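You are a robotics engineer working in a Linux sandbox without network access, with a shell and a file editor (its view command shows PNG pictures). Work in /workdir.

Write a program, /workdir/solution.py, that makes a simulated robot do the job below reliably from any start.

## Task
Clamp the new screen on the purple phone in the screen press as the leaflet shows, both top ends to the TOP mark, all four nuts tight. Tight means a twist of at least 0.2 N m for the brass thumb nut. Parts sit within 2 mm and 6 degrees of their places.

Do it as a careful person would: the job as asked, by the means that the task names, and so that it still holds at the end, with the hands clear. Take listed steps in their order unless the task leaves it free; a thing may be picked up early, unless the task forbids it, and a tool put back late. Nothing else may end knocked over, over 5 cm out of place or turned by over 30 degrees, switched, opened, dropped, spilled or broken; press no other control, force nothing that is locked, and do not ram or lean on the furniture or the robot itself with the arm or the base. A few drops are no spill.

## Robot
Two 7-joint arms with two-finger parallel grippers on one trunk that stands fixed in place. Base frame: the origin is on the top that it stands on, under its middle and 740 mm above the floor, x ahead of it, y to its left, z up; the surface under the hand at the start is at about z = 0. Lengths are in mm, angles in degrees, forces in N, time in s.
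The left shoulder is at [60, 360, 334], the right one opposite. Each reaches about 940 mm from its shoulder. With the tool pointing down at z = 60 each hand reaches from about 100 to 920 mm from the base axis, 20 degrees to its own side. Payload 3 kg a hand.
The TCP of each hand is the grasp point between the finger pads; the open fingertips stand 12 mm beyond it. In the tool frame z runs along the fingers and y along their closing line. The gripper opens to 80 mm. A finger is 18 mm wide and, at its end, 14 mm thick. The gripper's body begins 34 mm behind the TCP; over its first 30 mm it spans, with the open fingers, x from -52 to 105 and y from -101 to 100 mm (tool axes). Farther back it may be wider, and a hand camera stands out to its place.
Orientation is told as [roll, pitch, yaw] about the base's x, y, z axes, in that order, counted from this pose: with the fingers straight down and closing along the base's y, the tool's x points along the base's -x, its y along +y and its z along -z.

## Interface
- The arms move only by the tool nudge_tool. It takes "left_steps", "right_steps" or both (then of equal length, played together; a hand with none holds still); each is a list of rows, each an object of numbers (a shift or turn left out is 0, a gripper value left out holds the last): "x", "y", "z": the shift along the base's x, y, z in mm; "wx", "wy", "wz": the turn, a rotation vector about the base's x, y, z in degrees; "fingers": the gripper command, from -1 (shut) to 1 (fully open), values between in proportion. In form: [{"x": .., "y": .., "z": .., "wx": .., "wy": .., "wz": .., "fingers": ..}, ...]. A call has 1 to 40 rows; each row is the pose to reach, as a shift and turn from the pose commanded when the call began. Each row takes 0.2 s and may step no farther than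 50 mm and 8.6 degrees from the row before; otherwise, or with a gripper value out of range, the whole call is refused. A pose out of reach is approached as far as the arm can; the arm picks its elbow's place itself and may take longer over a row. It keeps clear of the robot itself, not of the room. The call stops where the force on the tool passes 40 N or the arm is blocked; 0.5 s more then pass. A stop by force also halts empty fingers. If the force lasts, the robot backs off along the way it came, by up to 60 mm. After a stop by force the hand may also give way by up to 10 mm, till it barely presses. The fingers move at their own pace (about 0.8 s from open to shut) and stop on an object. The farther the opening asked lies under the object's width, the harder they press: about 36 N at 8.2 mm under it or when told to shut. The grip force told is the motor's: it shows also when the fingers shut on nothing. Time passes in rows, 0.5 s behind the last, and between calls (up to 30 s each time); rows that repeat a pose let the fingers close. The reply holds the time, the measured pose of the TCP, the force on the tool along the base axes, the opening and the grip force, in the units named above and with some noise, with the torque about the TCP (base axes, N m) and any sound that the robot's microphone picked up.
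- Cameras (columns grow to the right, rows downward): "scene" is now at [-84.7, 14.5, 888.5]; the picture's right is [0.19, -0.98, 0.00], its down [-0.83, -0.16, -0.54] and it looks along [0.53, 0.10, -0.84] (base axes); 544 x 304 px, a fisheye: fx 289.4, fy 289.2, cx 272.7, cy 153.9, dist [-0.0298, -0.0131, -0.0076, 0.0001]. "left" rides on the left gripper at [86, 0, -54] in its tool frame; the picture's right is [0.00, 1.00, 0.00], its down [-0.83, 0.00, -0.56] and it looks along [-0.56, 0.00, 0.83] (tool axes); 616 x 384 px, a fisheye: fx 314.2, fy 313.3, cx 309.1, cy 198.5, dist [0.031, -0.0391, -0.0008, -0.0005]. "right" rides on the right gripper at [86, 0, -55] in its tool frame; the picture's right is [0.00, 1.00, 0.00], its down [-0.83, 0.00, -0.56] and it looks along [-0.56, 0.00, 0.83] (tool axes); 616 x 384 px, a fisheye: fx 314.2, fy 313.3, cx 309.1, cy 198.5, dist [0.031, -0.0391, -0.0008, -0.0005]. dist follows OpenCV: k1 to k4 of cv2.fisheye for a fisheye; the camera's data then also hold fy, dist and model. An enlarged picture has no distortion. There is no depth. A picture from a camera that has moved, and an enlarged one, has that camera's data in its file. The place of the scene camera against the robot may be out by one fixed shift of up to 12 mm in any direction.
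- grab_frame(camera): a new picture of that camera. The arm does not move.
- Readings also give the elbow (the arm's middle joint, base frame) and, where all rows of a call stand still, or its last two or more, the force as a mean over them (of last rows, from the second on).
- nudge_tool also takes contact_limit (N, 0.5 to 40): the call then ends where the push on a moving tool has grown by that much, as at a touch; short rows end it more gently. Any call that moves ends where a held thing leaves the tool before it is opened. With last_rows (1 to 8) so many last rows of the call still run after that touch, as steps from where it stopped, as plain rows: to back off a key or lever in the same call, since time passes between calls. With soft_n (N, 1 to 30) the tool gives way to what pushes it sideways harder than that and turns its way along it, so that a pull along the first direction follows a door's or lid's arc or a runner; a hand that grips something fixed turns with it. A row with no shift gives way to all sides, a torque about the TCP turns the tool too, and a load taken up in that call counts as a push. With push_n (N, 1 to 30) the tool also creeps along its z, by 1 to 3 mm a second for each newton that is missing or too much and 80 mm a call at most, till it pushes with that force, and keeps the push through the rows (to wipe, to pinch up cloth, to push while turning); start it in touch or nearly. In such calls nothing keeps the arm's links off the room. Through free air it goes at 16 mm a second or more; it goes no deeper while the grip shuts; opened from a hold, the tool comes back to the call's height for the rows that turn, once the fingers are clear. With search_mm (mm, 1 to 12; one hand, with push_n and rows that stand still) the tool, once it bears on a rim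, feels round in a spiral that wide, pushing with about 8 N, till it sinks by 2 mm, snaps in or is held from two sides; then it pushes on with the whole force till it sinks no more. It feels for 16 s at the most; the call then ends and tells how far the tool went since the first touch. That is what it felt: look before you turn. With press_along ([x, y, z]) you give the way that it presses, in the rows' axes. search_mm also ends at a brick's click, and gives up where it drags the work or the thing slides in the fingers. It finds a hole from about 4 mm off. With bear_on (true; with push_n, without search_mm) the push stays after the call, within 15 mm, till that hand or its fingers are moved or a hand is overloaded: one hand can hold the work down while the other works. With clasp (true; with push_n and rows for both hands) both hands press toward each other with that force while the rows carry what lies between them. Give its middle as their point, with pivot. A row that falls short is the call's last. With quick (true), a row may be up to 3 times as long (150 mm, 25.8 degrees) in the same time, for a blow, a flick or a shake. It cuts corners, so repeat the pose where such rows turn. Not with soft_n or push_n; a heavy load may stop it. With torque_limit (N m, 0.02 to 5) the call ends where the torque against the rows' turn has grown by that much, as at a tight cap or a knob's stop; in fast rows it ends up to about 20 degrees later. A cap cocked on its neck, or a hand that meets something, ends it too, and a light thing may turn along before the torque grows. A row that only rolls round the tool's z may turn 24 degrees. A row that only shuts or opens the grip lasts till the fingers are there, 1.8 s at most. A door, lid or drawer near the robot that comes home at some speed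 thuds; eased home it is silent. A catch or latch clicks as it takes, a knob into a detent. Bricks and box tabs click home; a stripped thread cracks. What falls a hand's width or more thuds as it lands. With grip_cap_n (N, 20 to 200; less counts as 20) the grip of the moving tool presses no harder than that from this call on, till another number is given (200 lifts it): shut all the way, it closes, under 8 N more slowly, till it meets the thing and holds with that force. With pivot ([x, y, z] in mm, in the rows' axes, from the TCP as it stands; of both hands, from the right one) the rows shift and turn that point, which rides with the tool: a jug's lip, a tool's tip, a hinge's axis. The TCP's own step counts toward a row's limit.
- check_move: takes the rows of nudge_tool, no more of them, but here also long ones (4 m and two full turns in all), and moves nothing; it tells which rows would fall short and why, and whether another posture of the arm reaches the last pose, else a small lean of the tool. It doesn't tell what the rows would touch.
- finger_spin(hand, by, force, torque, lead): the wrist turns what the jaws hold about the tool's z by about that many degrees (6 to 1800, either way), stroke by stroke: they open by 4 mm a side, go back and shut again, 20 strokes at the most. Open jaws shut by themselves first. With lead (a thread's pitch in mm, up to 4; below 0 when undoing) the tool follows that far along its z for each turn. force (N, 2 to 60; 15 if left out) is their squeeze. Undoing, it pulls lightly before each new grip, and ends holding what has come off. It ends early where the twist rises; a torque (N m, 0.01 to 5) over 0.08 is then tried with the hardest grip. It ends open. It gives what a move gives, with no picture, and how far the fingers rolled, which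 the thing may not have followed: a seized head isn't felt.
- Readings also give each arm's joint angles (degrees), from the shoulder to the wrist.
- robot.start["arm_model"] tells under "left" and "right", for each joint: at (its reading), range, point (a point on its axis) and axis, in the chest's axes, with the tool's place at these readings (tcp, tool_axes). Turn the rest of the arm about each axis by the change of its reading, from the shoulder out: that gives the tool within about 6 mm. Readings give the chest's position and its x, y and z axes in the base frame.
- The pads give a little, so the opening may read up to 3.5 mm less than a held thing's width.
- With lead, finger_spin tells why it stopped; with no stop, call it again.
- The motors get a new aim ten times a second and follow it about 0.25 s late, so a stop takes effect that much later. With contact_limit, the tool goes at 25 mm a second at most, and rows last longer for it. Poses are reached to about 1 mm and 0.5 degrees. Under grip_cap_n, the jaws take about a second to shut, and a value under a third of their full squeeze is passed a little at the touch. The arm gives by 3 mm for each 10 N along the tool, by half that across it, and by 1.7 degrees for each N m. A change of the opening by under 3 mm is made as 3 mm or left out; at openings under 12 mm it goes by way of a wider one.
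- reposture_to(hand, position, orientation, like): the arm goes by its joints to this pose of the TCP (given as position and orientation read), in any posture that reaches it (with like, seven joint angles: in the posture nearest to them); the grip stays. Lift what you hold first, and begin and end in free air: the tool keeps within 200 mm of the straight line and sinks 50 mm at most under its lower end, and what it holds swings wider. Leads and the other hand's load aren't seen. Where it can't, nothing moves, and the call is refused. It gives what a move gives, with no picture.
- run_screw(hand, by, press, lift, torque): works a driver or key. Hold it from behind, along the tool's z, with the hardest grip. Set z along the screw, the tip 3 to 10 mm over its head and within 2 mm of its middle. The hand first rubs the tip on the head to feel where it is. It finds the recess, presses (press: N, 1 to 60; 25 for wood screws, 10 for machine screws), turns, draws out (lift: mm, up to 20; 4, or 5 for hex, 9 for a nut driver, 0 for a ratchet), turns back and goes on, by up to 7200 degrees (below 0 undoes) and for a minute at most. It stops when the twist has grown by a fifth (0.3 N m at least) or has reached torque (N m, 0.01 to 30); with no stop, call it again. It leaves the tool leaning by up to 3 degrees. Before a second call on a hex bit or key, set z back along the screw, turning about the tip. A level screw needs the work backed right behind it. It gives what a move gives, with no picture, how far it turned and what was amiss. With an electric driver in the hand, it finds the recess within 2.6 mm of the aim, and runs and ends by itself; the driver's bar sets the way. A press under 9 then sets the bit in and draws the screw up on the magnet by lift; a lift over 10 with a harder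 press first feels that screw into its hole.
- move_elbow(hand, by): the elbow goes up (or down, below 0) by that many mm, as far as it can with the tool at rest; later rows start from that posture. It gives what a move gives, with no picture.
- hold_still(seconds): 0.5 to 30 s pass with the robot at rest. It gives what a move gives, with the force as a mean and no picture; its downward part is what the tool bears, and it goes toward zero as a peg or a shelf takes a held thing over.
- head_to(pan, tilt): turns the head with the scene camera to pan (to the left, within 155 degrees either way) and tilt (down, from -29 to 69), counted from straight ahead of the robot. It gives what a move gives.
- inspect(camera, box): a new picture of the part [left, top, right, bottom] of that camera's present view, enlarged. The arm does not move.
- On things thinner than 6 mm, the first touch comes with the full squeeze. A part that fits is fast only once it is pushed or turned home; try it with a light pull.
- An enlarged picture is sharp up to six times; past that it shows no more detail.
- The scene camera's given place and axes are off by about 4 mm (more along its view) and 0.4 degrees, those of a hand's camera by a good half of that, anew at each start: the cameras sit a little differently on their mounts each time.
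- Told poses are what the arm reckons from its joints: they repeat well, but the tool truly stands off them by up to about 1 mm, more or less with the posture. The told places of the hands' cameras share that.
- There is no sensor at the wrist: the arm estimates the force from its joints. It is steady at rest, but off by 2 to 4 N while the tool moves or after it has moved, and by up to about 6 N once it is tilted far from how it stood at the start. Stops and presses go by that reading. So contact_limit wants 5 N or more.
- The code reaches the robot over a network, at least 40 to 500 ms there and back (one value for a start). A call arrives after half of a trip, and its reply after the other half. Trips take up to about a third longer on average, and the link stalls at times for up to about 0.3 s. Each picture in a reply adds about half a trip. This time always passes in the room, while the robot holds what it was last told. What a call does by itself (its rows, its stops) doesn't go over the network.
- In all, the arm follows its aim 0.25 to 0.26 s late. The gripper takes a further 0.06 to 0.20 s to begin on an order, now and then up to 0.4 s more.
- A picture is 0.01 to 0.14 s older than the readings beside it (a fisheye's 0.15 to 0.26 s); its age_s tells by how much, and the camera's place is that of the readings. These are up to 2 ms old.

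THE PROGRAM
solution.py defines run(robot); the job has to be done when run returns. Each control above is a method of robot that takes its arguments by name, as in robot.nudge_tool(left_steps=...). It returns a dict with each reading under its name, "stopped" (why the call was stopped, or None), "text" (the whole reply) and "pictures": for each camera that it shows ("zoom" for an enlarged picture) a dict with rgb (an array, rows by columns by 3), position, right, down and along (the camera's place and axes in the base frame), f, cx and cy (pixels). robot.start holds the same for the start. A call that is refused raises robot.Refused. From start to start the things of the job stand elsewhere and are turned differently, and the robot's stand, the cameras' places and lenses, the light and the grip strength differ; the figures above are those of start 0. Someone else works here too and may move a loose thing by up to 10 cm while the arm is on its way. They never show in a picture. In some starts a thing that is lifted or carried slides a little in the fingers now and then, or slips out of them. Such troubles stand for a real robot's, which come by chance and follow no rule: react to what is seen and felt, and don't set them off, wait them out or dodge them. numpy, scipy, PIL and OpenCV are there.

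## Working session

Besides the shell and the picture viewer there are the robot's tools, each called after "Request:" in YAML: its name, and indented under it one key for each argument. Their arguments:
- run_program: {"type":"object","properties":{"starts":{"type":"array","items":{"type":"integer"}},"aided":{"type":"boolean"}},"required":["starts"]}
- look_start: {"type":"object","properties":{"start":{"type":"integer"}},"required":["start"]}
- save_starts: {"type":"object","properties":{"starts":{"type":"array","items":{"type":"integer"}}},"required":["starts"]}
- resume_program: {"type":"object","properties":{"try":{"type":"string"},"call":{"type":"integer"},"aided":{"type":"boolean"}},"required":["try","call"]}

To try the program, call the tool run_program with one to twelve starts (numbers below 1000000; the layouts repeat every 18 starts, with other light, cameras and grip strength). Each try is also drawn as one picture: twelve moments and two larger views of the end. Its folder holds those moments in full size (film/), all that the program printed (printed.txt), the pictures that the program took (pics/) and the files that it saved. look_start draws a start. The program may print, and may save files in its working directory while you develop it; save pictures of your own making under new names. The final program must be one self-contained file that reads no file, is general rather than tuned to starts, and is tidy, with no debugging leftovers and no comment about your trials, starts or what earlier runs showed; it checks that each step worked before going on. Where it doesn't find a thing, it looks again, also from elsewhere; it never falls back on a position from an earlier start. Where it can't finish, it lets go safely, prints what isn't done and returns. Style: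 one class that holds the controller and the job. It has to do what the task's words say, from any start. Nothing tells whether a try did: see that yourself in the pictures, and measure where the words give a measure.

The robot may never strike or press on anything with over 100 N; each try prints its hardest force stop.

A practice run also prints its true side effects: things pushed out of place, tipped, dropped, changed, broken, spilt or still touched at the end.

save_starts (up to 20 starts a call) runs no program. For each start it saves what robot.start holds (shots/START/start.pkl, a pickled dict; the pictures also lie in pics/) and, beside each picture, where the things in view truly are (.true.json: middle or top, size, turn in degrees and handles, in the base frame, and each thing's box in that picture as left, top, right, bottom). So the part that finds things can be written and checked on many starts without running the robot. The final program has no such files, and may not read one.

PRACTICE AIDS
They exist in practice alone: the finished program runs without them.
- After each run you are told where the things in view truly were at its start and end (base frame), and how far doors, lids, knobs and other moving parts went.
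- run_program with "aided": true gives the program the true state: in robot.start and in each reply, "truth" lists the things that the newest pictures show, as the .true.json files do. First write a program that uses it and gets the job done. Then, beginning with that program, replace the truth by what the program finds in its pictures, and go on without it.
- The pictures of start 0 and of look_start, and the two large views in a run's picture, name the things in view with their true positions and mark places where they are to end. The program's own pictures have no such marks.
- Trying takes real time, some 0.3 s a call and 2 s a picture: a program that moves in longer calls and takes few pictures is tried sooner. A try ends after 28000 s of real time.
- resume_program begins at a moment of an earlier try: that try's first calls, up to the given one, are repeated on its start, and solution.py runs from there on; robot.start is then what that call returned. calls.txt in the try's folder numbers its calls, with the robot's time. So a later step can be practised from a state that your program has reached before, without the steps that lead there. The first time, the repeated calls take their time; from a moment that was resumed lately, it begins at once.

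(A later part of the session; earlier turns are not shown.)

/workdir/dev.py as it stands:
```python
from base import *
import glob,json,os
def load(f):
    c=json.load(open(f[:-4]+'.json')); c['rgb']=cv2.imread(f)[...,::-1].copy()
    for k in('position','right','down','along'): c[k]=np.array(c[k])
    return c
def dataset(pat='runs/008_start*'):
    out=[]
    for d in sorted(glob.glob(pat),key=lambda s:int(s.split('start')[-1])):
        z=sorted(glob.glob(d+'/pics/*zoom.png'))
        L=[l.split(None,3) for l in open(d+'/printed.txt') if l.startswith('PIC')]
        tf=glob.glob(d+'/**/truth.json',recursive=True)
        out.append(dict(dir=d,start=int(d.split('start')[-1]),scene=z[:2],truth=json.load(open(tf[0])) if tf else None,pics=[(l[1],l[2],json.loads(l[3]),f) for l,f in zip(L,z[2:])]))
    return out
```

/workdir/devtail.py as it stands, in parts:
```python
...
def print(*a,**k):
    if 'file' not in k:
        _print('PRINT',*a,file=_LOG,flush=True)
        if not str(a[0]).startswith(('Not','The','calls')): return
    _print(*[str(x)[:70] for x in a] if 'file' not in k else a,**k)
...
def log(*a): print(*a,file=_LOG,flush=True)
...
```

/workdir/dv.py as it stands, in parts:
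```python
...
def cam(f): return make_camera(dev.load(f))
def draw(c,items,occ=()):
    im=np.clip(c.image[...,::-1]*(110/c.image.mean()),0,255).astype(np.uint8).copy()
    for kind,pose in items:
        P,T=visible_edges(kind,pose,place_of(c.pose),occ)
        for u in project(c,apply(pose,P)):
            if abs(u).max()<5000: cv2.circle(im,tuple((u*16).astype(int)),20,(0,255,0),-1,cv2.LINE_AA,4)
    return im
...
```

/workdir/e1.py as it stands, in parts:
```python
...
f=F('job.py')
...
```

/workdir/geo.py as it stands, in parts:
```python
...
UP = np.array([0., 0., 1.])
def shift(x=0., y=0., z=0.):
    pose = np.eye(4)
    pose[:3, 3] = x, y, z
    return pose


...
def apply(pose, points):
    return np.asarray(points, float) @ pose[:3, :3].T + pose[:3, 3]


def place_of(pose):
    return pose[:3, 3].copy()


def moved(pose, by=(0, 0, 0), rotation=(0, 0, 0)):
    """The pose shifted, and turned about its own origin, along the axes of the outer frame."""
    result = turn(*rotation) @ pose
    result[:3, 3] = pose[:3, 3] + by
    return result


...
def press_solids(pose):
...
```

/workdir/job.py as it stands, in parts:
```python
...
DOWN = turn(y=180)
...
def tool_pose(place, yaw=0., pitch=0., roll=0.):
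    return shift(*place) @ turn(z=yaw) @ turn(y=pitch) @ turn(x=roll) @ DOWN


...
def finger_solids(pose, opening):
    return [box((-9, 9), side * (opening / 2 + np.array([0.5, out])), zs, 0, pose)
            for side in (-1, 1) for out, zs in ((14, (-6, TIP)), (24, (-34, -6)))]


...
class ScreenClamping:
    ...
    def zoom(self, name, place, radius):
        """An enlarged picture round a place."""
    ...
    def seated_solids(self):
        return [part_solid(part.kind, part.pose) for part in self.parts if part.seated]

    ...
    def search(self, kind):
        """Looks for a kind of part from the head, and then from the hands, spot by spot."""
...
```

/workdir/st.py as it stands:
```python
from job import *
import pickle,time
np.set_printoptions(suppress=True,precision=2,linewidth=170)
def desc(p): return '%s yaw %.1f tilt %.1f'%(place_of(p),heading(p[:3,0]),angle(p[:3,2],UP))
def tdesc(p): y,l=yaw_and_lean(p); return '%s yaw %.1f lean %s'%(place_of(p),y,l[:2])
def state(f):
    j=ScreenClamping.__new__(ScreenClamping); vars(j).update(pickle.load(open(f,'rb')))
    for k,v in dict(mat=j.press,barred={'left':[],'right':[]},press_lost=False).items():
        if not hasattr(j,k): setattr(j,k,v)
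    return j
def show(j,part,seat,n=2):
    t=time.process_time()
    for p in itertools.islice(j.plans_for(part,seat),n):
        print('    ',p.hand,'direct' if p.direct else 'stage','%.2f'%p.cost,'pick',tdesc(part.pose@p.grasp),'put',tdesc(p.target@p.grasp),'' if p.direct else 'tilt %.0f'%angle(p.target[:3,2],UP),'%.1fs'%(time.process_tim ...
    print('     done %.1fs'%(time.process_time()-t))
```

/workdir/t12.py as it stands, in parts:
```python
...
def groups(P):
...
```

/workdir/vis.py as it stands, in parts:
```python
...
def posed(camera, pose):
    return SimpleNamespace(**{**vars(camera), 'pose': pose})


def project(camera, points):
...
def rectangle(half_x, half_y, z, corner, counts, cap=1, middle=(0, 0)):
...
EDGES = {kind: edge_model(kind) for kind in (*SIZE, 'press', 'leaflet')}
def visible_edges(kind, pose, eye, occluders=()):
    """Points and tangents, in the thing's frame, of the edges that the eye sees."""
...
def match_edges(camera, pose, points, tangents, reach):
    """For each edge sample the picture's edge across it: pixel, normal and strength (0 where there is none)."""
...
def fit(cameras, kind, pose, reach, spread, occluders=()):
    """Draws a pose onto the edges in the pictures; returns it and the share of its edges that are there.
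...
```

```bash
cd /workdir && sed -n 56,165p runs/020_start11/log.txt | cut -c1-215
```

```text
     washer [ 279.11 -230.15   11.5 ] yaw 120.5 tilt 0.0 0.88 TRUE [278.0, -230.0, 12.0] yaw -90.0 tilt 0 
     washer [ 219.1  -275.18   11.5 ] yaw 119.9 tilt 0.0 0.89 TRUE [278.0, -275.0, 12.0] yaw -90.0 tilt 0 
     washer [ 218.98 -230.28   11.5 ] yaw 130.1 tilt 0.0 0.89 TRUE [278.0, -230.0, 12.0] yaw -90.0 tilt 0
===== install ['phone', array([0., 0.])] call 26
   #28 t50 nudge_tool r  p[221.5, 269.4, 133.8] o[0.2, 0.1, 105.1] F[-1.9, -0.5, -2.4] w80.1 g0 el[196, -152, 546] q7=-14 q4=103
   #29 inspect {'camera': 'right', 'box': [162, 11, 453, 302]}
STOCK 2.6s 
     phone [223.3 269.7  14. ] yaw -87.8 tilt 0.0 0.98 TRUE [223.0, 270.0, 14.0] yaw -88.0 tilt 0 
     screen [308.51 270.41  11.  ] yaw -91.9 tilt 0.0 0.87 TRUE [308.0, 270.0, 11.0] yaw -92.0 tilt 0
   #30 out of reach [223.3 269.7  23.8] yaw 92.2 lean [0. 0.] right hand would fall short: row 2, 3, 4, 5 (row 2: the arm would meet the robot's body; short by 10.0 mm and 3.0 degrees; no clear posture reaches the l
   #31 out of reach [223.3 269.7  23.8] yaw 92.2 lean [0. 0.] right hand would fall short: row 3, 4, 5, 6 (row 3: the arm would meet the robot's body; short by 10.0 mm and 3.0 degrees; no clear posture reaches the l
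PLAN False phone direct right cost 1.24 pick [223.3 269.7  23.8] yaw 92.2 lean [0. 0.] put [263.15  34.84  30.3 ] yaw 90.2 lean [0. 0.]
PLAN True phone direct right cost 1.46 pick [223.3 269.7  25.4] yaw 92.2 lean [11.99  0.46] put [263.15  34.84  31.9 ] yaw 90.2 lean [12.    0.04]
   #35 t56 nudge_tool r  p[224.0, 264.7, 49.2] o[0.1, -12.2, 92.0] F[-1.2, 0.9, -1.4] w71.0 g0 el[208, -134, 518] q7=2 q4=111
   #36 inspect {'camera': 'right', 'box': [118, 0, 502, 384]}
  fit sight_again phone 0.80 d[-0.21  0.47 -1.23] r[ 0.51  0.55 -0.02]
  fit sight_again phone 0.76 d[-0.08 -0.12  0.05] r[-0.02 -0.01 -0.02]
   #37 t60 nudge_tool r {'contact_limit': 8} p[223.1, 270.1, 25.4] o[0.1, -12.1, 92.0] F[-1.1, 0.9, -1.6] w71.0 g0 el[209, -122, 500] q7=3 q4=109
FELT d[-0.11  0.5  -0.  ] r[ 0.1   0.1  -0.13]
   #38 t62 nudge_tool r {'grip_cap_n': 200} p[223.2, 269.4, 25.6] o[0.2, -11.7, 91.9] F[-0.7, 1.2, -1.6] w63.3 g25 el[209, -122, 501] q7=3 q4=109
   #39 t64 nudge_tool r  p[223.1, 269.6, 59.4] o[0.1, -11.7, 91.9] F[0.2, 1.1, -1.8] w63.3 g24 el[206, -136, 521] q7=2 q4=111
   #41 t68 nudge_tool r  p[262.9, 34.6, 56.1] o[0.1, -11.8, 90.1] F[-0.7, 1.5, -2.2] w63.3 g25 el[197, -236, 603] q7=-10 q4=151
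   #42 inspect {'camera': 'right', 'box': [117, 0, 501, 384]}
  fit sight_in_hand phone 0.63 d[-1.14 -0.21  0.12] r[-0.05  0.23  0.03]
INHAND phone d[-1.14 -0.21  0.12] r[-0.05  0.23  0.03] now [ -3.3   -0.27 -11.28] yaw -179.8 tilt 11.9
  fit sight_press press 0.73 d[-0.08 -0.36  0.03] r[-0.01  0.04  0.05]
PRESS d[-0.08 -0.36  0.03] r[-0.01  0.04  0.05]
   #43 t70 nudge_tool r  p[263.0, 35.3, 48.4] o[0.1, -11.8, 90.1] F[-0.4, 1.1, -2.0] w33.9 g0 el[200, -229, 598] q7=-10 q4=151 STOP stopped in row 5 (right hand): the held thing left the tool; the commanded pose is 
PRINT a move was stopped in row 5 (right hand): the held thing left the tool; the commanded pose is now the measured one
===== recover call 43
   #44 t71 nudge_tool r  p[263.1, 35.1, 48.4] o[0.1, -11.8, 90.0] F[-0.6, 1.0, -1.8] w41.3 g0 el[200, -229, 598] q7=-10 q4=151
   #46 t75 nudge_tool r  p[263.0, 35.0, 125.2] o[0.1, -11.8, 90.0] F[-0.7, 1.5, -1.7] w41.3 g0 el[152, -289, 639] q7=-25 q4=155
   #48 t76 nudge_tool r  p[263.0, 34.4, 170.8] o[0.1, 0.1, 89.9] F[-0.9, 0.5, -0.9] w80.1 g0 el[76, -284, 651] q7=-32 q4=148
   #49 inspect {'camera': 'right', 'box': [116, 0, 500, 384]}
STOCK 4.9s 
     phone [262.97  34.65  20.  ] yaw -89.8 tilt 0.0 1.01 TRUE [263.0, 35.0, 21.0] yaw -90.0 tilt 0 
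     screen [307.64 270.66  11.  ] yaw -92.0 tilt 0.0 1.02 TRUE [308.0, 270.0, 11.0] yaw -92.0 tilt 0 
     pad [392.72 270.44   8.  ] yaw 93.4 tilt 0.0 0.85 TRUE [393.0, 270.0, 8.0] yaw -87.0 tilt 0 
     bar [137.4  -49.81   9.91] yaw 145.4 tilt 88.5 0.96 TRUE [139.0, -49.0, 13.0] yaw -1.0 tilt 91 
     nut [426.24  29.48  10.5 ] yaw 62.1 tilt 0.0 0.94 TRUE [426.0, 29.0, 11.0] yaw 94.0 tilt 0 
     nut [414.94 115.43  10.5 ] yaw 10.8 tilt 0.0 0.94 TRUE [415.0, 115.0, 11.0] yaw 16.0 tilt 0 
     sleeve [363.52 -59.68  14.  ] yaw -17.8 tilt 0.0 0.99 TRUE [363.0, -60.0, 14.0] yaw -103.0 tilt 0
   #51 t83 nudge_tool r  p[263.2, 34.5, 135.5] o[0.1, 0.1, 89.9] F[-1.2, 0.5, -0.7] w80.1 g0 el[150, -290, 640] q7=-15 q4=148
   #52 inspect {'camera': 'right', 'box': [126, 0, 490, 364]}
  fit sight_press press 0.78 d[-0.18  0.18  0.22] r[-0.02  0.01 -0.02]
PRESS d[-0.18  0.18  0.22] r[-0.02  0.01 -0.02]
  fit <genexpr> phone 0.90 d[-0.14 -0.47  0.03] r[-0.21 -0.31  0.04]
SEAT phone d[ 0.47 -0.14  0.03] r[ 0.31 -0.21  0.04]
===== install ['screen', array([0., 0.])] call 52
   #54 t85 nudge_tool r  p[262.9, 34.9, 140.0] o[0.1, 0.1, 89.9] F[-1.5, 0.5, -1.2] w80.1 g0 el[144, -291, 642] q7=-17 q4=148
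   #55 inspect {'camera': 'right', 'box': [125, 0, 491, 365]}
  fit sight_press press 0.86 d[0.13 0.24 0.26] r[-0.05 -0.07 -0.03]
PRESS d[0.13 0.24 0.26] r[-0.05 -0.07 -0.03]
  fit <genexpr> screen 0.68 d[-0.12  0.21 -2.24] r[-0.12  0.41  0.03]
SEAT screen d[-0.21 -0.12 -2.24] r[-0.41 -0.12  0.03]
===== install ['pad', array([0., 0.])] call 55
   #57 t87 nudge_tool r  p[262.9, 34.9, 146.0] o[0.1, 0.1, 89.9] F[-0.9, 0.7, -1.3] w80.1 g0 el[133, -291, 645] q7=-19 q4=148
   #58 inspect {'camera': 'right', 'box': [125, 0, 491, 365]}
  fit sight_press press 0.86 d[0.06 0.23 0.06] r[-0.07 -0.06 -0.  ]
PRESS d[0.06 0.23 0.06] r[-0.07 -0.06 -0.  ]
  fit <genexpr> pad 0.80 d[ 1.32  0.28 -1.33] r[-1.69  0.11 -0.1 ]
SEAT pad None
   #60 t90 nudge_tool r  p[393.0, 269.6, 127.4] o[0.1, 0.2, 89.9] F[-0.1, 1.6, -2.2] w80.1 g0 el[273, -164, 485] q7=-9 q4=85
   #61 inspect {'camera': 'right', 'box': [163, 12, 454, 303]}
STOCK 1.3s 
     pad [393.26 270.26   8.  ] yaw 93.1 tilt 0.0 1.08 TRUE [393.0, 270.0, 8.0] yaw -87.0 tilt 0 
     sleeve [430.67 182.36  14.  ] yaw 2.3 tilt 0.0 1.07 TRUE [430.0, 182.0, 14.0] yaw -150.0 tilt 0
PLAN True pad direct right cost 1.01 pick [393.26 270.26  17.3 ] yaw 93.1 lean [0. 0.] put [263.15  34.84  40.8 ] yaw 90.2 lean [0. 0.]
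   #65 t95 nudge_tool r  p[392.7, 270.5, 49.6] o[-0.3, -0.2, 93.0] F[-0.7, 0.0, -2.0] w57.0 g0 el[284, -149, 443] q7=-10 q4=83
   #66 inspect {'camera': 'right', 'box': [116, 0, 500, 384]}
  fit sight_again pad 0.95 d[-0.02  0.22 -0.67] r[0.15 0.03 0.01]
  fit sight_again pad 0.94 d[-0.02 -0.12 -0.02] r[ 0.   -0.    0.01]
   #67 t99 nudge_tool r {'contact_limit': 8} p[393.1, 270.6, 17.4] o[-0.3, -0.2, 93.0] F[0.1, 0.1, -1.6] w57.0 g0 el[286, -142, 424] q7=-10 q4=81
FELT d[-0.12  0.44  0.1 ] r[ 0.22 -0.29 -0.14]
   #68 t101 nudge_tool r {'grip_cap_n': 22} p[393.0, 270.6, 17.3] o[-0.3, -0.2, 93.0] F[0.2, 0.6, -1.5] w47.9 g22 el[286, -142, 424] q7=-10 q4=81
   #69 t103 nudge_tool r  p[393.0, 270.5, 59.6] o[-0.3, -0.2, 93.0] F[-2.0, 1.4, -2.5] w47.9 g21 el[282, -150, 450] q7=-11 q4=84
   #71 t107 nudge_tool r  p[262.9, 35.6, 54.8] o[-0.2, -0.1, 90.0] F[-1.6, 0.9, -2.2] w47.9 g21 el[231, -259, 593] q7=6 q4=144
   #72 inspect {'camera': 'right', 'box': [117, 0, 501, 384]}
  fit sight_in_hand pad 0.79 d[ 1.53 -0.49 -1.84] r[-0.02 -1.39 -0.33]
INHAND pad d[ 1.53 -0.49 -1.84] r[-0.02 -1.39 -0.33] now [  1.05  -0.64 -11.14] yaw -0.2 tilt 1.2
  fit sight_press press 0.74 d[0.04 0.06 0.3 ] r[-0.05 -0.03  0.01]
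PRESS d[0.04 0.06 0.3 ] r[-0.05 -0.03  0.01]
   #73 t109 nudge_tool r  p[262.7, 33.8, 49.0] o[-0.3, 1.4, 90.5] F[-1.0, 0.7, -2.3] w47.9 g21 el[234, -255, 590] q7=6 q4=143
   #74 t111 nudge_tool r {'contact_limit': 8} p[262.5, 34.6, 41.7] o[-0.3, 1.4, 90.5] F[-0.3, 0.4, -2.1] w47.9 g22 el[238, -251, 585] q7=7 q4=142
FELT d[0.01 0.5  0.24] r[-0.16  0.01  0.12]
   #75 t112 nudge_tool r  p[262.6, 34.6, 41.7] o[-0.3, 1.4, 90.5] F[-0.3, 0.3, -1.6] w57.0 g0 el[238, -251, 585] q7=7 q4=142
   #76 t114 nudge_tool r  p[262.3, 34.4, 94.5] o[-0.3, 1.4, 90.5] F[0.2, 1.4, -1.5] w57.0 g0 el[200, -277, 618] q7=-3 q4=146
   #78 t116 nudge_tool r  p[263.3, 35.5, 146.9] o[0.1, -0.1, 90.0] F[-1.8, 0.3, -1.3] w79.8 g0 el[135, -292, 645] q7=-19 q4=148
   #79 inspect {'camera': 'right', 'box': [126, 0, 491, 364]}
  fit sight_press press 0.85 d[0.11 0.3  0.17] r[-0.06 -0.02 -0.  ]
PRESS d[0.11 0.3  0.17] r[-0.06 -0.02 -0.  ]
  fit <genexpr> pad 0.83 d[-0.19 -0.02 -2.22] r[-1.85  0.15  0.43]
SEAT pad d[-0.01  0.19 -2.22] r[0.15 1.84 0.44]
===== install ['sleeve', array([38., 52.])] call 79
   #81 t121 nudge_tool r  p[430.8, 182.3, 108.9] o[-0.2, -0.2, 0.2] F[-1.6, 0.5, -1.0] w79.8 g0 el[261, -197, 533] q7=71 q4=102
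   #82 inspect {'camera': 'right', 'box': [199, 65, 419, 285]}
STOCK 1.3s 
     sleeve [430.57 182.11  14.  ] yaw -75.5 tilt 0.0 1.08 TRUE [430.0, 182.0, 14.0] yaw -150.0 tilt 0
PLAN True sleeve direct right cost 0.16 pick [430.57 182.11  26.3 ] yaw 14.5 lean [ 0. -0.] put [315.28  -2.99  38.3 ] yaw 0.2 lean [ 0. -0.]
   #86 t126 nudge_tool r  p[430.6, 182.6, 49.9] o[0.3, 0.2, 14.2] F[-1.3, 0.6, -1.6] w25.2 g0 el[281, -185, 499] q7=59 q4=100
   #87 inspect {'camera': 'right', 'box': [235, 180, 379, 323]}
  fit sight_again sleeve 0.92 d[ 0.03 -0.09 -0.15] r[ 0.  0. -0.]
  fit sight_again sleeve 0.95 d[-0.52 -0.14  0.48] r[ 0.02  0.04 -0.  ]
   #88 t129 nudge_tool r {'contact_limit': 8} p[430.9, 182.2, 26.1] o[0.3, 0.1, 14.3] F[-0.3, 0.5, -0.4] w20.6 g0 el[286, -179, 485] q7=60 q4=99
FELT d[ 0.38  0.18 -0.2 ] r[ 0.27  0.17 -0.18]
   #89 t131 nudge_tool r {'grip_cap_n': 200} p[430.9, 182.2, 26.1] o[0.3, 0.1, 14.3] F[-0.3, 0.5, -0.4] w12.6 g25 el[286, -179, 485] q7=60 q4=99
   #90 t132 nudge_tool r  p[430.3, 182.2, 59.2] o[0.2, 0.2, 14.3] F[-0.1, 0.9, -2.4] w12.6 g25 el[278, -188, 505] q7=59 q4=100
   #92 t135 nudge_tool r  p[315.6, -2.8, 94.1] o[0.2, -0.1, 0.1] F[-1.9, 0.5, -2.1] w12.6 g25 el[178, -277, 627] q7=68 q4=148
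   #93 inspect {'camera': 'right', 'box': [117, 0, 501, 384]}
   #94 inspect {'camera': 'right', 'box': [221, 208, 396, 384]}
```

```bash
cd /workdir && cat > stats.py <<'E'
import sys,glob,re,numpy as np
np.set_printoptions(suppress=True,precision=1,linewidth=200,floatmode='fixed')
tag=sys.argv[2]
R={}
for d in sorted(glob.glob('runs/%s_start*'%sys.argv[1]),key=lambda d:int(d.split('start')[1])):
    for i,l in enumerate(open(d+'/log.txt')):
        m=re.match(tag+r' (\w+) d\[(.*?)\] r\[(.*?)\]',l)
        if m: R.setdefault(m[1],[]).append((d.split('start')[1]+':%d'%(i+1),np.array((m[2]+' '+m[3]).split(),float)))
for k,v in R.items():
    a=np.array([x[1] for x in v]); med=np.median(a,0); mad=1.48*np.median(abs(a-med),0)
    print(k,len(a),'med',med,'mad',mad)
    for n,x in v:
        if (abs(x-med)>np.maximum(3.5*mad,[.8,.8,.8,1.5,1.5,1.5]))[:5 if k in('nut','sleeve','washer') else 6].any(): print('     ',n,x)
E
python stats.py 020 INHAND; echo; python stats.py 020 SEAT
```

```text
phone 26 med [ 0.2  0.0 -0.3  0.0 -0.2 -0.0] mad [0.3 0.3 0.6 0.0 0.3 0.1]
      11:80 [-1.1 -0.2  0.1 -0.1  0.2  0.0]
      14:92 [ 2.1 -0.1 -2.0  0.1 -4.9 -0.0]
      14:98 [-0.3  0.1  0.5  0.1  3.5  0.0]
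screen 22 med [ 0.2 -0.0  0.1  0.0 -0.0  0.0] mad [0.2 0.4 0.2 0.0 0.1 0.1]
      14:130 [ 0.5 -0.2 -1.1  0.0 -0.1  0.1]
pad 11 med [ 1.6 -0.1 -2.0  0.0 -1.1 -0.1] mad [0.4 0.4 0.5 0.0 0.1 0.2]
sleeve 42 med [ 0.0  0.2  0.7 -0.0  0.4  0.0] mad [0.0 0.4 0.5 0.1 0.1 0.0]
      2:340 [-0.0  0.4  1.1  1.6  0.6  0.0]
      9:206 [-0.0 -0.5  0.8 -1.9  0.7  0.0]
      15:236 [ 0.0  1.0  1.1 -1.6  0.7  0.0]
bar 18 med [ 0.1  0.2 -0.5  0.0 -0.2  0.0] mad [0.6 0.8 0.6 0.0 0.7 0.1]
      2:433 [-2.0 -0.1  1.8  0.0  1.5  0.1]
      7:401 [ 2.5  2.0 -1.4 -0.0 -0.2 -0.4]
      13:426 [ 0.0  0.1 -2.8  0.0 -3.9 -0.2]
washer 36 med [ 0.0 -0.1  0.8  0.0 -0.0  0.0] mad [0.0 0.6 0.6 0.1 0.1 0.0]
      1:444 [ 5.6  1.6 -2.1  0.4 -0.0 -0.0]
      1:537 [ 4.7  0.3 -2.2  0.7 -4.3 -0.1]
      1:569 [ 0.0  1.9  1.3  2.0 -0.6  0.0]
      2:566 [-0.0  1.0  0.6  1.5 -1.8 -0.1]
      3:482 [ 0.0 -0.7  0.8 -2.6 -0.9  0.5]
      3:514 [-0.0 -0.5  1.5 -2.3 -0.1 -0.0]
      3:544 [ 0.0 -0.5  1.3 -1.6 -1.1 -0.0]
      9:446 [ 0.6  1.3  1.4  0.5 -6.2  0.0]
      9:478 [-0.0  1.5  1.6  0.8 -7.2  0.0]
      9:509 [ 0.7 -0.5  1.8 -0.1 -6.6 -0.0]
      11:435 [-0.0 -0.1  0.8  2.3 -0.1 -0.5]
nut 43 med [0.0 0.0 0.4 0.0 0.1 0.0] mad [0.0 0.8 0.4 0.0 0.1 0.0]
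      0:648 [ 0.0 -0.0 -0.1 -0.6  4.0  0.0]
      1:711 [ 0.0  1.5 -2.8 -0.1 -0.1 -0.0]

phone 12 med [ 0.2  0.1  0.1  0.0 -0.3  0.0] mad [0.2 0.1 0.1 0.3 0.1 0.1]
screen 12 med [-0.0  0.3 -0.7 -0.1  0.1 -0.0] mad [0.2 0.1 0.2 0.3 0.1 0.1]
      11:110 [-0.2 -0.1 -2.2 -0.4 -0.1  0.0]
pad 11 med [-0.1 -0.0  0.6 -0.1  0.8  0.1] mad [0.2 0.3 0.2 0.2 0.5 0.2]
      5:163 [-1.1 -0.0  0.8  0.1 -0.3  0.2]
      11:148 [-0.0  0.2 -2.2  0.1  1.8  0.4]
      15:179 [ 0.2  1.0  0.3 -0.2  0.2  0.2]
sleeve 42 med [0.0 0.2 0.3 0.0 0.1 0.0] mad [0.5 0.5 0.7 0.1 0.1 0.0]
bar 18 med [-0.0 -0.2 -0.3 -0.1  0.1 -0.0] mad [0.2 0.5 0.3 0.3 0.4 0.1]
      13:439 [-0.1 -0.5  0.7 -0.2  1.0 -0.4]
washer 36 med [-0.1 -0.0  0.2  0.1  0.2  0.0] mad [0.5 0.5 0.3 0.2 0.2 0.0]
nut 56 med [ 0.0 -0.1  0.6  0.1 -0.1  0.0] mad [0.7 0.4 0.4 0.6 0.6 0.0]
      9:687 [ 1.7 -3.2  5.5 -0.3 -1.0  0.0]
```

```bash
cd /workdir && cat dv.py | head -50; ls runs/020_start3/pics | sed -n 1,60p | tr '\n' ' '; grep -n "pad" runs/020_start3/log.txt | cut -c1-160 | head -20
```

```text
from vis import *
import dev,glob,json,time
np.set_printoptions(suppress=True,precision=2,linewidth=170)
def cam(f): return make_camera(dev.load(f))
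def draw(c,items,occ=()):
    im=np.clip(c.image[...,::-1]*(110/c.image.mean()),0,255).astype(np.uint8).copy()
    for kind,pose in items:
        P,T=visible_edges(kind,pose,place_of(c.pose),occ)
        for u in project(c,apply(pose,P)):
            if abs(u).max()<5000: cv2.circle(im,tuple((u*16).astype(int)),20,(0,255,0),-1,cv2.LINE_AA,4)
    return im
def desc(p): return '%s yaw %.1f tilt %.1f'%(place_of(p),heading(p[:3,0]),angle(p[:3,2],UP))
000_left.json 000_left.png 000_right.json 000_right.png 000_scene.json 000_scene.png 015_scene.json 015_scene.png 016_zoom.json 016_zoom.png 017_zoom.json 017_zoom.png 018_zoom.json 018_zoom.png 023_zoom.json 023_zoom.png 027_zoom.json 027_zoom.png 030_zoom.json 030_zoom.png 034_zoom.json 034_zoom.png 042_zoom.json 042_zoom.png 050_zoom.json 050_zoom.png 054_zoom.json 054_zoom.png 060_zoom.json 060_zoom.png 063_zoom.json 063_zoom.png 069_zoom.json 069_zoom.png 077_zoom.json 077_zoom.png 080_zoom.json 080_zoom.png 086_zoom.json 086_zoom.png 090_zoom.json 090_zoom.png 095_zoom.json 095_zoom.png 103_zoom.json 103_zoom.png 111_zoom.json 111_zoom.png 115_zoom.json 115_zoom.png 120_zoom.json 120_zoom.png 127_zoom.json 127_zoom.png 128_zoom.json 128_zoom.png 138_zoom.json 138_zoom.png 141_zoom.json 141_zoom.png 45:     pad [409.51 318.02   8.  ] yaw 84.4 tilt 0.0 0.83 TRUE [404.0, 318.0, 8.0] yaw 85.0 tilt 0 
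100:     pad [407.35 318.75   4.9 ] yaw 84.9 tilt 1.4 1.04 TRUE [404.0, 318.0, 8.0] yaw 85.0 tilt 0
130:===== install ['pad', array([0., 0.])] call 72
134:     pad [406.04 317.     8.  ] yaw 84.6 tilt 0.0 1.08 TRUE [404.0, 318.0, 8.0] yaw 85.0 tilt 0
135:PLAN True pad direct right cost 1.31 pick [406.04 317.    17.3 ] yaw 84.6 lean [ 0. -0.] put [263.82  34.91  40.8 ] yaw 89.7 lean [ 0. -0.]
138:  fit sight_again pad 0.80 d[-0.25  0.76 -1.48] r[0.44 0.81 0.13]
139:  fit sight_again pad 0.91 d[-0.29  0.06  0.2 ] r[-0.01 -0.   -0.04]
146:  fit sight_in_hand pad 0.79 d[ 2.07 -0.37 -2.79] r[-0.02 -1.09 -0.49]
147:INHAND pad d[ 2.07 -0.37 -2.79] r[-0.02 -1.09 -0.49] now [  1.63  -0.6  -12.29] yaw -0.5 tilt 1.1
159:  fit <genexpr> pad 0.87 d[-0.11 -0.39  0.54] r[-0.3   0.01  0.13]
160:SEAT pad d[-0.39  0.11  0.54] r[0.01 0.3  0.13]
```

```bash
cd /workdir && cat > t23.py <<'E'
from dv import *
ims=[]
for n in ('080','086','090','095'):
    c=cam('runs/020_start3/pics/%s_zoom.png'%n) if False else cam('runs/020_start3/pics/%s_zoom'%n)
    im=np.clip(c.image[...,::-1]*(110/c.image.mean()),0,255).astype(np.uint8); ims.append(cv2.resize(im,(640,640))); print(im.shape,place_of(c.pose))
cv2.imwrite('v/a.png',np.vstack([np.hstack(ims[:2]),np.hstack(ims[2:])]))
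E
cat dev.py | head -20; python t23.py
```

```text
from base import *
import glob,json,os
def load(f):
    c=json.load(open(f[:-4]+'.json')); c['rgb']=cv2.imread(f)[...,::-1].copy()
    for k in('position','right','down','along'): c[k]=np.array(c[k])
    return c
def dataset(pat='runs/008_start*'):
    out=[]
    for d in sorted(glob.glob(pat),key=lambda s:int(s.split('start')[-1])):
        z=sorted(glob.glob(d+'/pics/*zoom.png'))
        L=[l.split(None,3) for l in open(d+'/printed.txt') if l.startswith('PIC')]
        tf=glob.glob(d+'/**/truth.json',recursive=True)
        out.append(dict(dir=d,start=int(d.split('start')[-1]),scene=z[:2],truth=json.load(open(tf[0])) if tf else None,pics=[(l[1],l[2],json.loads(l[3]),f) for l,f in zip(L,z[2:])]))
    return outTraceback (most recent call last):
  File "/workdir/t23.py", line 4, in <module>
    c=cam('runs/020_start3/pics/%s_zoom.png'%n) if False else cam('runs/020_start3/pics/%s_zoom'%n)
                                                              ~~~^^^^^^^^^^^^^^^^^^^^^^^^^^^^^^^^^^
  File "/workdir/dv.py", line 4, in cam
    def cam(f): return make_camera(dev.load(f))
                                   ~~~~~~~~^^^
  File "/workdir/dev.py", line 4, in load
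    c=json.load(open(f[:-4]+'.json')); c['rgb']=cv2.imread(f)[...,::-1].copy()
                ~~~~^^^^^^^^^^^^^^^^
FileNotFoundError: [Errno 2] No such file or directory: 'runs/020_start3/pics/080_.json'
```

```bash
cd /workdir && cat > t23.py <<'E'
from dv import *
ims=[]
for n in ('080','086','090','095'):
    c=cam('runs/020_start3/pics/%s_zoom.png'%n)
    im=np.clip(c.image[...,::-1]*(110/c.image.mean()),0,255).astype(np.uint8); ims.append(cv2.resize(im,(600,600))); print(im.shape,place_of(c.pose))
cv2.imwrite('v/a.png',np.vstack([np.hstack(ims[:2]),np.hstack(ims[2:])]))
E
python t23.py; sed -n 131,160p runs/020_start3/log.txt | grep -n inspect; head -100 runs/020_start3/calls.txt | tail -28 | cut -c1-100
```

```text
(616, 616, 3) [263.5 -50.4  90.7]
(616, 616, 3) [263.8 -50.5 194.5]
(616, 616, 3) [408.1 233.1 178.1]
(616, 616, 3) [398.4 231.9 103.6]
2:   #75 inspect {'camera': 'right', 'box': [163, 7, 456, 300]}
7:   #80 inspect {'camera': 'right', 'box': [117, 0, 501, 384]}
15:   #86 inspect {'camera': 'right', 'box': [118, 0, 502, 384]}
26:   #93 inspect {'camera': 'right', 'box': [126, 0, 492, 365]}
73 101.7 s check_move
74 104.3 s nudge_tool
75 104.5 s inspect
76 105.0 s check_move
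77 105.2 s check_move
78 105.3 s check_move
79 106.9 s nudge_tool
80 107.1 s inspect
81 111.2 s nudge_tool
82 112.9 s nudge_tool
83 115.0 s nudge_tool
84 115.2 s check_move
85 119.0 s nudge_tool
86 119.2 s inspect
87 121.0 s nudge_tool
88 122.8 s nudge_tool
89 124.3 s nudge_tool
90 126.6 s nudge_tool
91 126.8 s check_move
92 128.2 s nudge_tool
93 128.3 s inspect
94 130.5 s check_move
95 133.5 s nudge_tool
96 133.6 s inspect
97 135.5 s check_move
98 135.6 s check_move
99 135.8 s check_move
100 137.4 s nudge_tool
```

View /workdir/v/a.png

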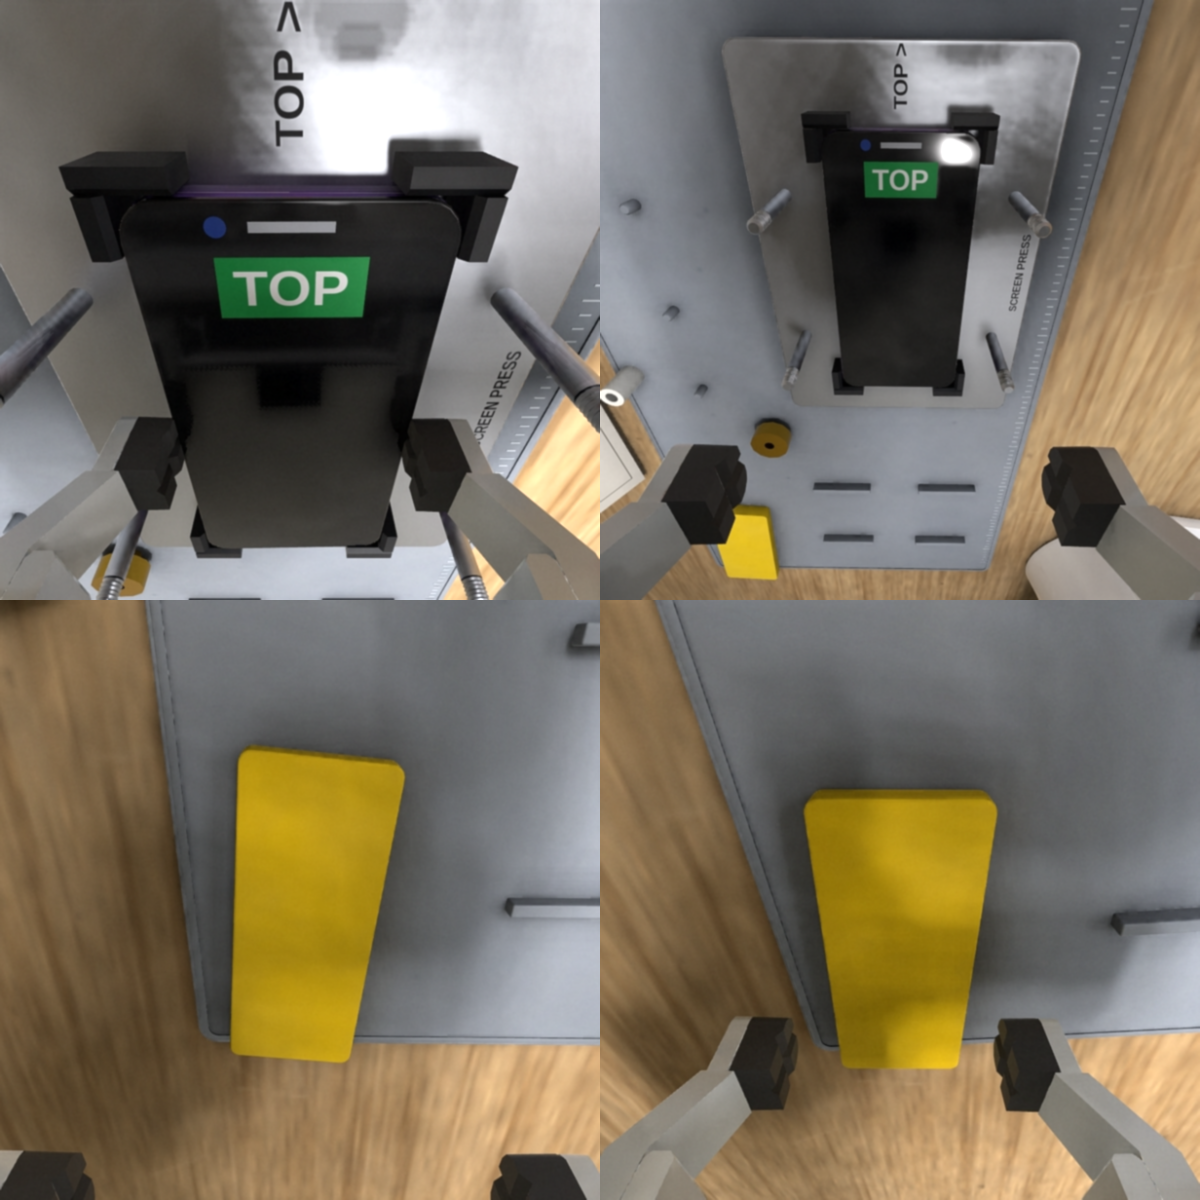

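```bash
cd /workdir && cat > t23.py <<'E'
from st import *
from dv import *
import re,vis
def pic_of(run,call):
    # picture file for a call number
    calls=[l.split() for l in open(run+'/calls.txt') if l[0].isdigit()]
    k=sum(c[3]=='inspect' for c in calls if int(c[0])<=call)
    return sorted(glob.glob(run+'/pics/*zoom.png'),key=lambda f:int(f.split('/')[-1].split('_')[0]))[k-1]
if __name__=='__main__':
    run='runs/020_start3'
    j=state(run+'/state_93.pkl')
    c=cam(pic_of(run,86)); c=posed(c,c.pose@j.mount_error['right'])
    L=[l for l in open(run+'/log.txt') if '#85 ' in l][0]
    p,o=[eval(x) for x in re.search(r'p(\[.*?\]) o(\[.*?\])',L).groups()]
    tool=tool_pose(p,o[2],o[1],o[0]); fr=tool@DOWN
    pose=fr@shift(-0.4,-0.2,-9.4)
    im=draw(c,[('pad',pose)],finger_solids(tool,48)); cv2.imwrite('v/a.png',cv2.resize(im,None,fx=2,fy=2,interpolation=cv2.INTER_CUBIC))
E
python t23.py
```

```text
(no output)
```

View /workdir/v/a.png

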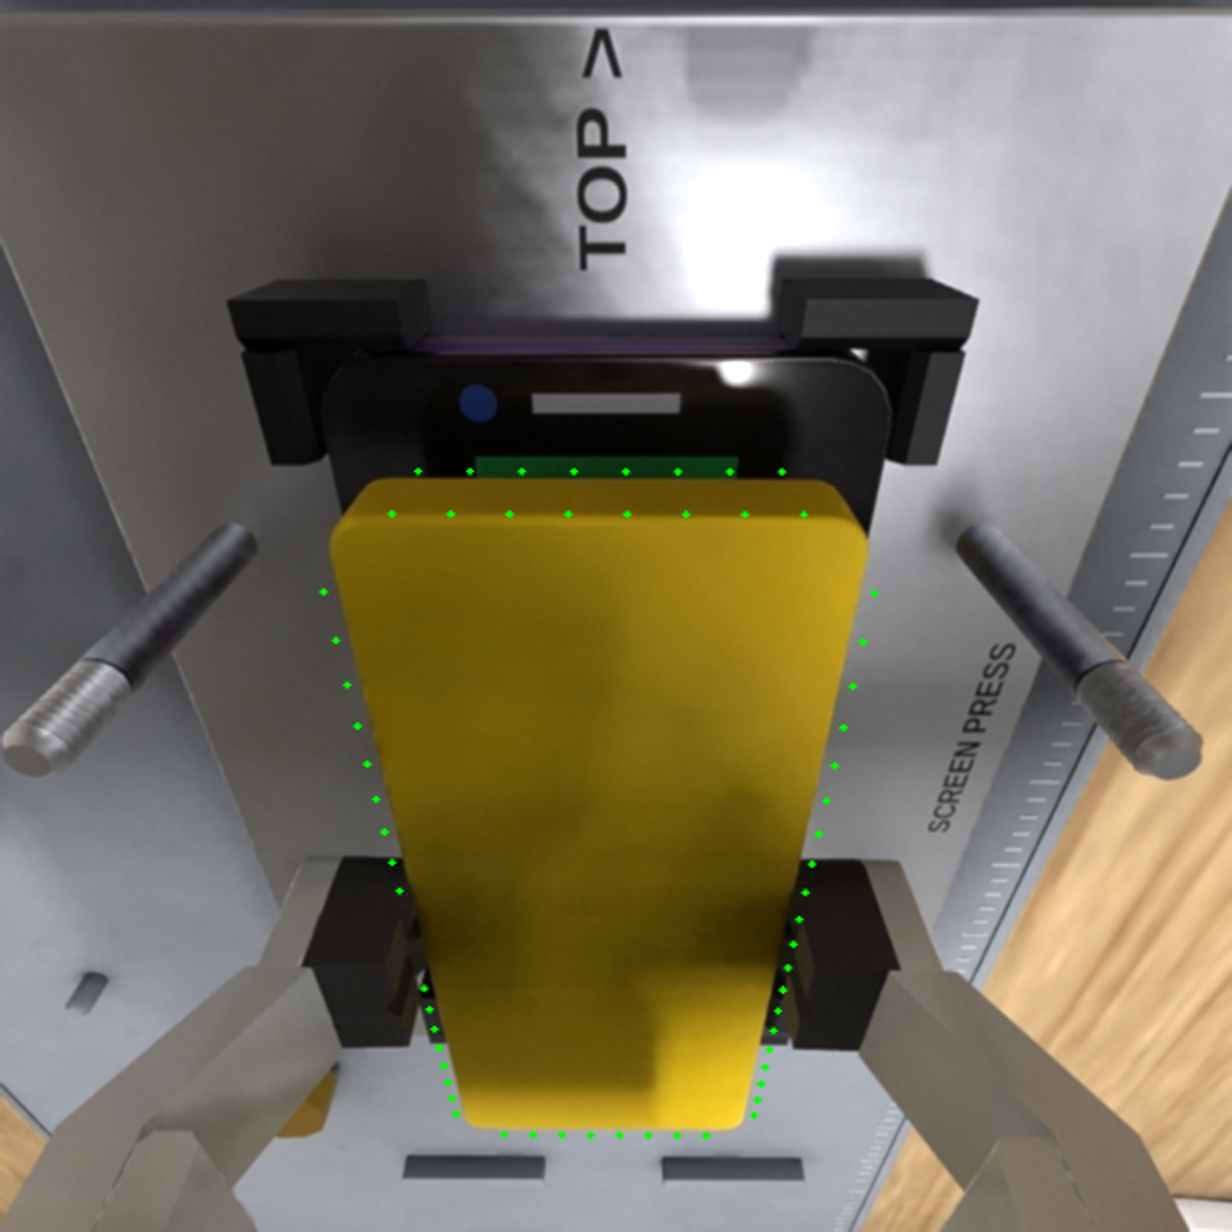

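```bash
cd /workdir && cat > t24.py <<'E'
from t23 import *
import sys
def edges(L,W,H):
    return np.concatenate([rectangle(L/2,W/2,H/2*cap,5,(20,8),cap) for cap in (1,-1)]),[]
def fitdims(c,pose,occ):
    x=np.array([0,0,0,116,50,10.])
    for it in range(4):
        P=moved(pose,(x[0],x[1],(x[5]-10)/2),UP*x[2]); vis.EDGES['pad']=edges(*x[3:])
        pts,tan=visible_edges('pad',P,place_of(c.pose),occ); q,n,s=match_edges(c,P,pts,tan,[8,5,3,2.5][it]); u=pts/x[3:]
        def res(x):
            P=moved(pose,(x[0],x[1],(x[5]-10)/2),UP*x[2]); return np.r_[((project(c,apply(P,u*x[3:]))-q)*n).sum(1)*s,(x[5]-10)*3]
        x=least_squares(res,x,loss='cauchy',f_scale=.7).x
    return x
for d in sorted(glob.glob('runs/020_start*')):
    Ls=open(d+'/log.txt').read().split('\n')
    j=None
    for i,l in enumerate(Ls):
        if l.startswith('SEAT pad d'):
            call=int(re.search(r'#(\d+)',[x for x in Ls[:i] if 'inspect' in x][-1])[1]); 
            try: j=state(d+'/state_%d.pkl'%call)
            except Exception: continue
            c=cam(pic_of(d,call)); c=posed(c,c.pose@j.mount_error[j.hand])
            vis.EDGES['pad']=edges(116,50,10)
            pr=fit([c],'press',j.press_seen_by[j.hand],2.5,(1.5,1.5,1,.2,.2,.4),j.seated_solids())[0]
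            x=fitdims(c,pr@shift(z=15),press_solids(pr)[1:]); print(d,j.hand,x,place_of(pr),pr[:2,3]+x[:2])
E
python t24.py
```

```text
runs/020_start0 right [  0.53  -0.64  -0.08 114.16  50.43   9.97] [312.89 -15.12  16.6 ] [313.42 -15.77]
runs/020_start1 right [  0.26  -0.45   0.27 116.04  50.33   9.96] [263.01 -65.4   16.19] [263.26 -65.85]
runs/020_start11 right [ -0.1    2.32   0.5  120.87  52.33   0.09] [263.26  35.14  16.67] [263.16  37.46]
runs/020_start13 right [  0.57  -0.26   0.1  115.38  50.25  10.03] [313.44 -15.29  16.25] [314.01 -15.55]
runs/020_start14 right [  0.04   0.2   -0.31 115.83  50.41  10.  ] [262.75  35.02  16.35] [262.79  35.22]
runs/020_start15 left [ -1.02   0.     0.19 116.46  50.09  10.03] [312.22 -15.85  16.43] [311.2  -15.85]
runs/020_start2 right [  0.2   -0.03  -0.09 115.37  50.3   10.  ] [262.4   35.42  16.43] [262.6   35.39]
runs/020_start3 right [ -0.11  -0.24   0.12 116.1   50.24   9.97] [264.18  34.94  16.45] [264.08  34.7 ]
runs/020_start5 right [  0.     0.07   0.18 115.33  50.24  10.  ] [262.86  35.53  16.67] [262.86  35.61]
runs/020_start7 right [  0.04   0.03  -0.16 115.87  50.34   9.97] [313.4  -65.33  16.  ] [313.44 -65.3 ]
runs/020_start9 right [ -0.11  -0.23   0.09 115.61  50.37  10.  ] [312.77 -65.19  16.  ] [312.66 -65.42]
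```

```bash
cd /workdir && for s in 0 1 2 3 5 7 9 11 13 14 15 16; do grep -A3 -m1 "install \['pad" runs/020_start$s/log.txt | grep -o "o\[.*\] F" | head -1 | tr '\n' ' '; grep -A8 -m1 "install \['pad" runs/020_start$s/log.txt | grep "^     pad" | tr '\n' ' '; echo; done; cat runs/020_start3/pics/*true.json 2>/dev/null | head -c 600; ls shots | head -3; python - <<'E'
import json,glob
f=glob.glob('/workdir/shots/3/pics/*scene*.true.json') or glob.glob('/workdir/shots/*/pics/*scene*.true.json')
t=json.load(open(f[0])); t=t if isinstance(t,list) else t.get('things',t)
for x in t:
    if 'pad' in x['name'] or 'screen' in x['name']: print(x)
E
```

```text
o[0.0, 0.2, 60.1] F      pad [452.36 258.97   8.  ] yaw 66.7 tilt 0.0 1.07 TRUE [452.0, 258.0, 8.0] yaw -113.0 tilt 0 
o[0.3, 0.1, 29.9] F      pad [424.05 239.67   8.  ] yaw 33.9 tilt 0.0 1.08 TRUE [424.0, 240.0, 8.0] yaw -146.0 tilt 0 
o[0.0, 0.1, 90.1] F      pad [422.13 330.49   8.  ] yaw 86.3 tilt 0.0 1.09 TRUE [423.0, 330.0, 8.0] yaw 86.0 tilt 0  
o[-0.1, -0.1, 90.1] F      pad [406.04 317.     8.  ] yaw 84.6 tilt 0.0 1.08 TRUE [404.0, 318.0, 8.0] yaw 85.0 tilt 0 
o[0.0, 0.0, 89.9] F      pad [392.49 270.63   8.  ] yaw 92.6 tilt 0.0 1.08 TRUE [393.0, 270.0, 8.0] yaw -87.0 tilt 0  
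o[0.0, -0.1, 90.1] F      pad [430.44 265.42   8.  ] yaw 90.6 tilt 0.0 1.08 TRUE [430.0, 266.0, 8.0] yaw -89.0 tilt 0 
o[0.0, 0.1, 15.1] F      pad [474.79 257.01   8.  ] yaw 18.2 tilt 0.0 1.08 TRUE [475.0, 257.0, 8.0] yaw -162.0 tilt 0 
o[0.1, 0.1, 89.9] F 
o[0.0, 0.2, 89.8] F      pad [460.4  222.69   8.  ] yaw 91.5 tilt 0.0 1.08 TRUE [460.0, 223.0, 8.0] yaw 92.0 tilt 0 
o[-0.2, 0.1, 75.0] F      pad [439.5  322.21   8.  ] yaw 81.6 tilt 0.0 1.08 TRUE [440.0, 323.0, 8.0] yaw -98.0 tilt 0 
o[-0.3, -0.1, 0.0] F 
o[-0.1, -0.2, 90.0] F      pad [442.78 269.62   8.  ] yaw 92.8 tilt 0.0 1.08 TRUE [443.0, 270.0, 8.0] yaw -87.0 tilt 0 
0
1
10
{'name': 'replacement screen', 'centre': [308.0, 270.0, 11.0], 'size': [132.0, 64.0, 2.0], 'yaw': -92.0, 'tilt': 0, 'foot_top_z': [10.0, 12.0], 'box': [230, 147, 270, 176]}
{'name': 'yellow pressure pad', 'centre': [404.0, 318.0, 8.0], 'size': [116.0, 50.0, 10.0], 'yaw': 85.0, 'tilt': 0, 'foot_top_z': [3.0, 13.0], 'box': [232, 124, 266, 147]}
```

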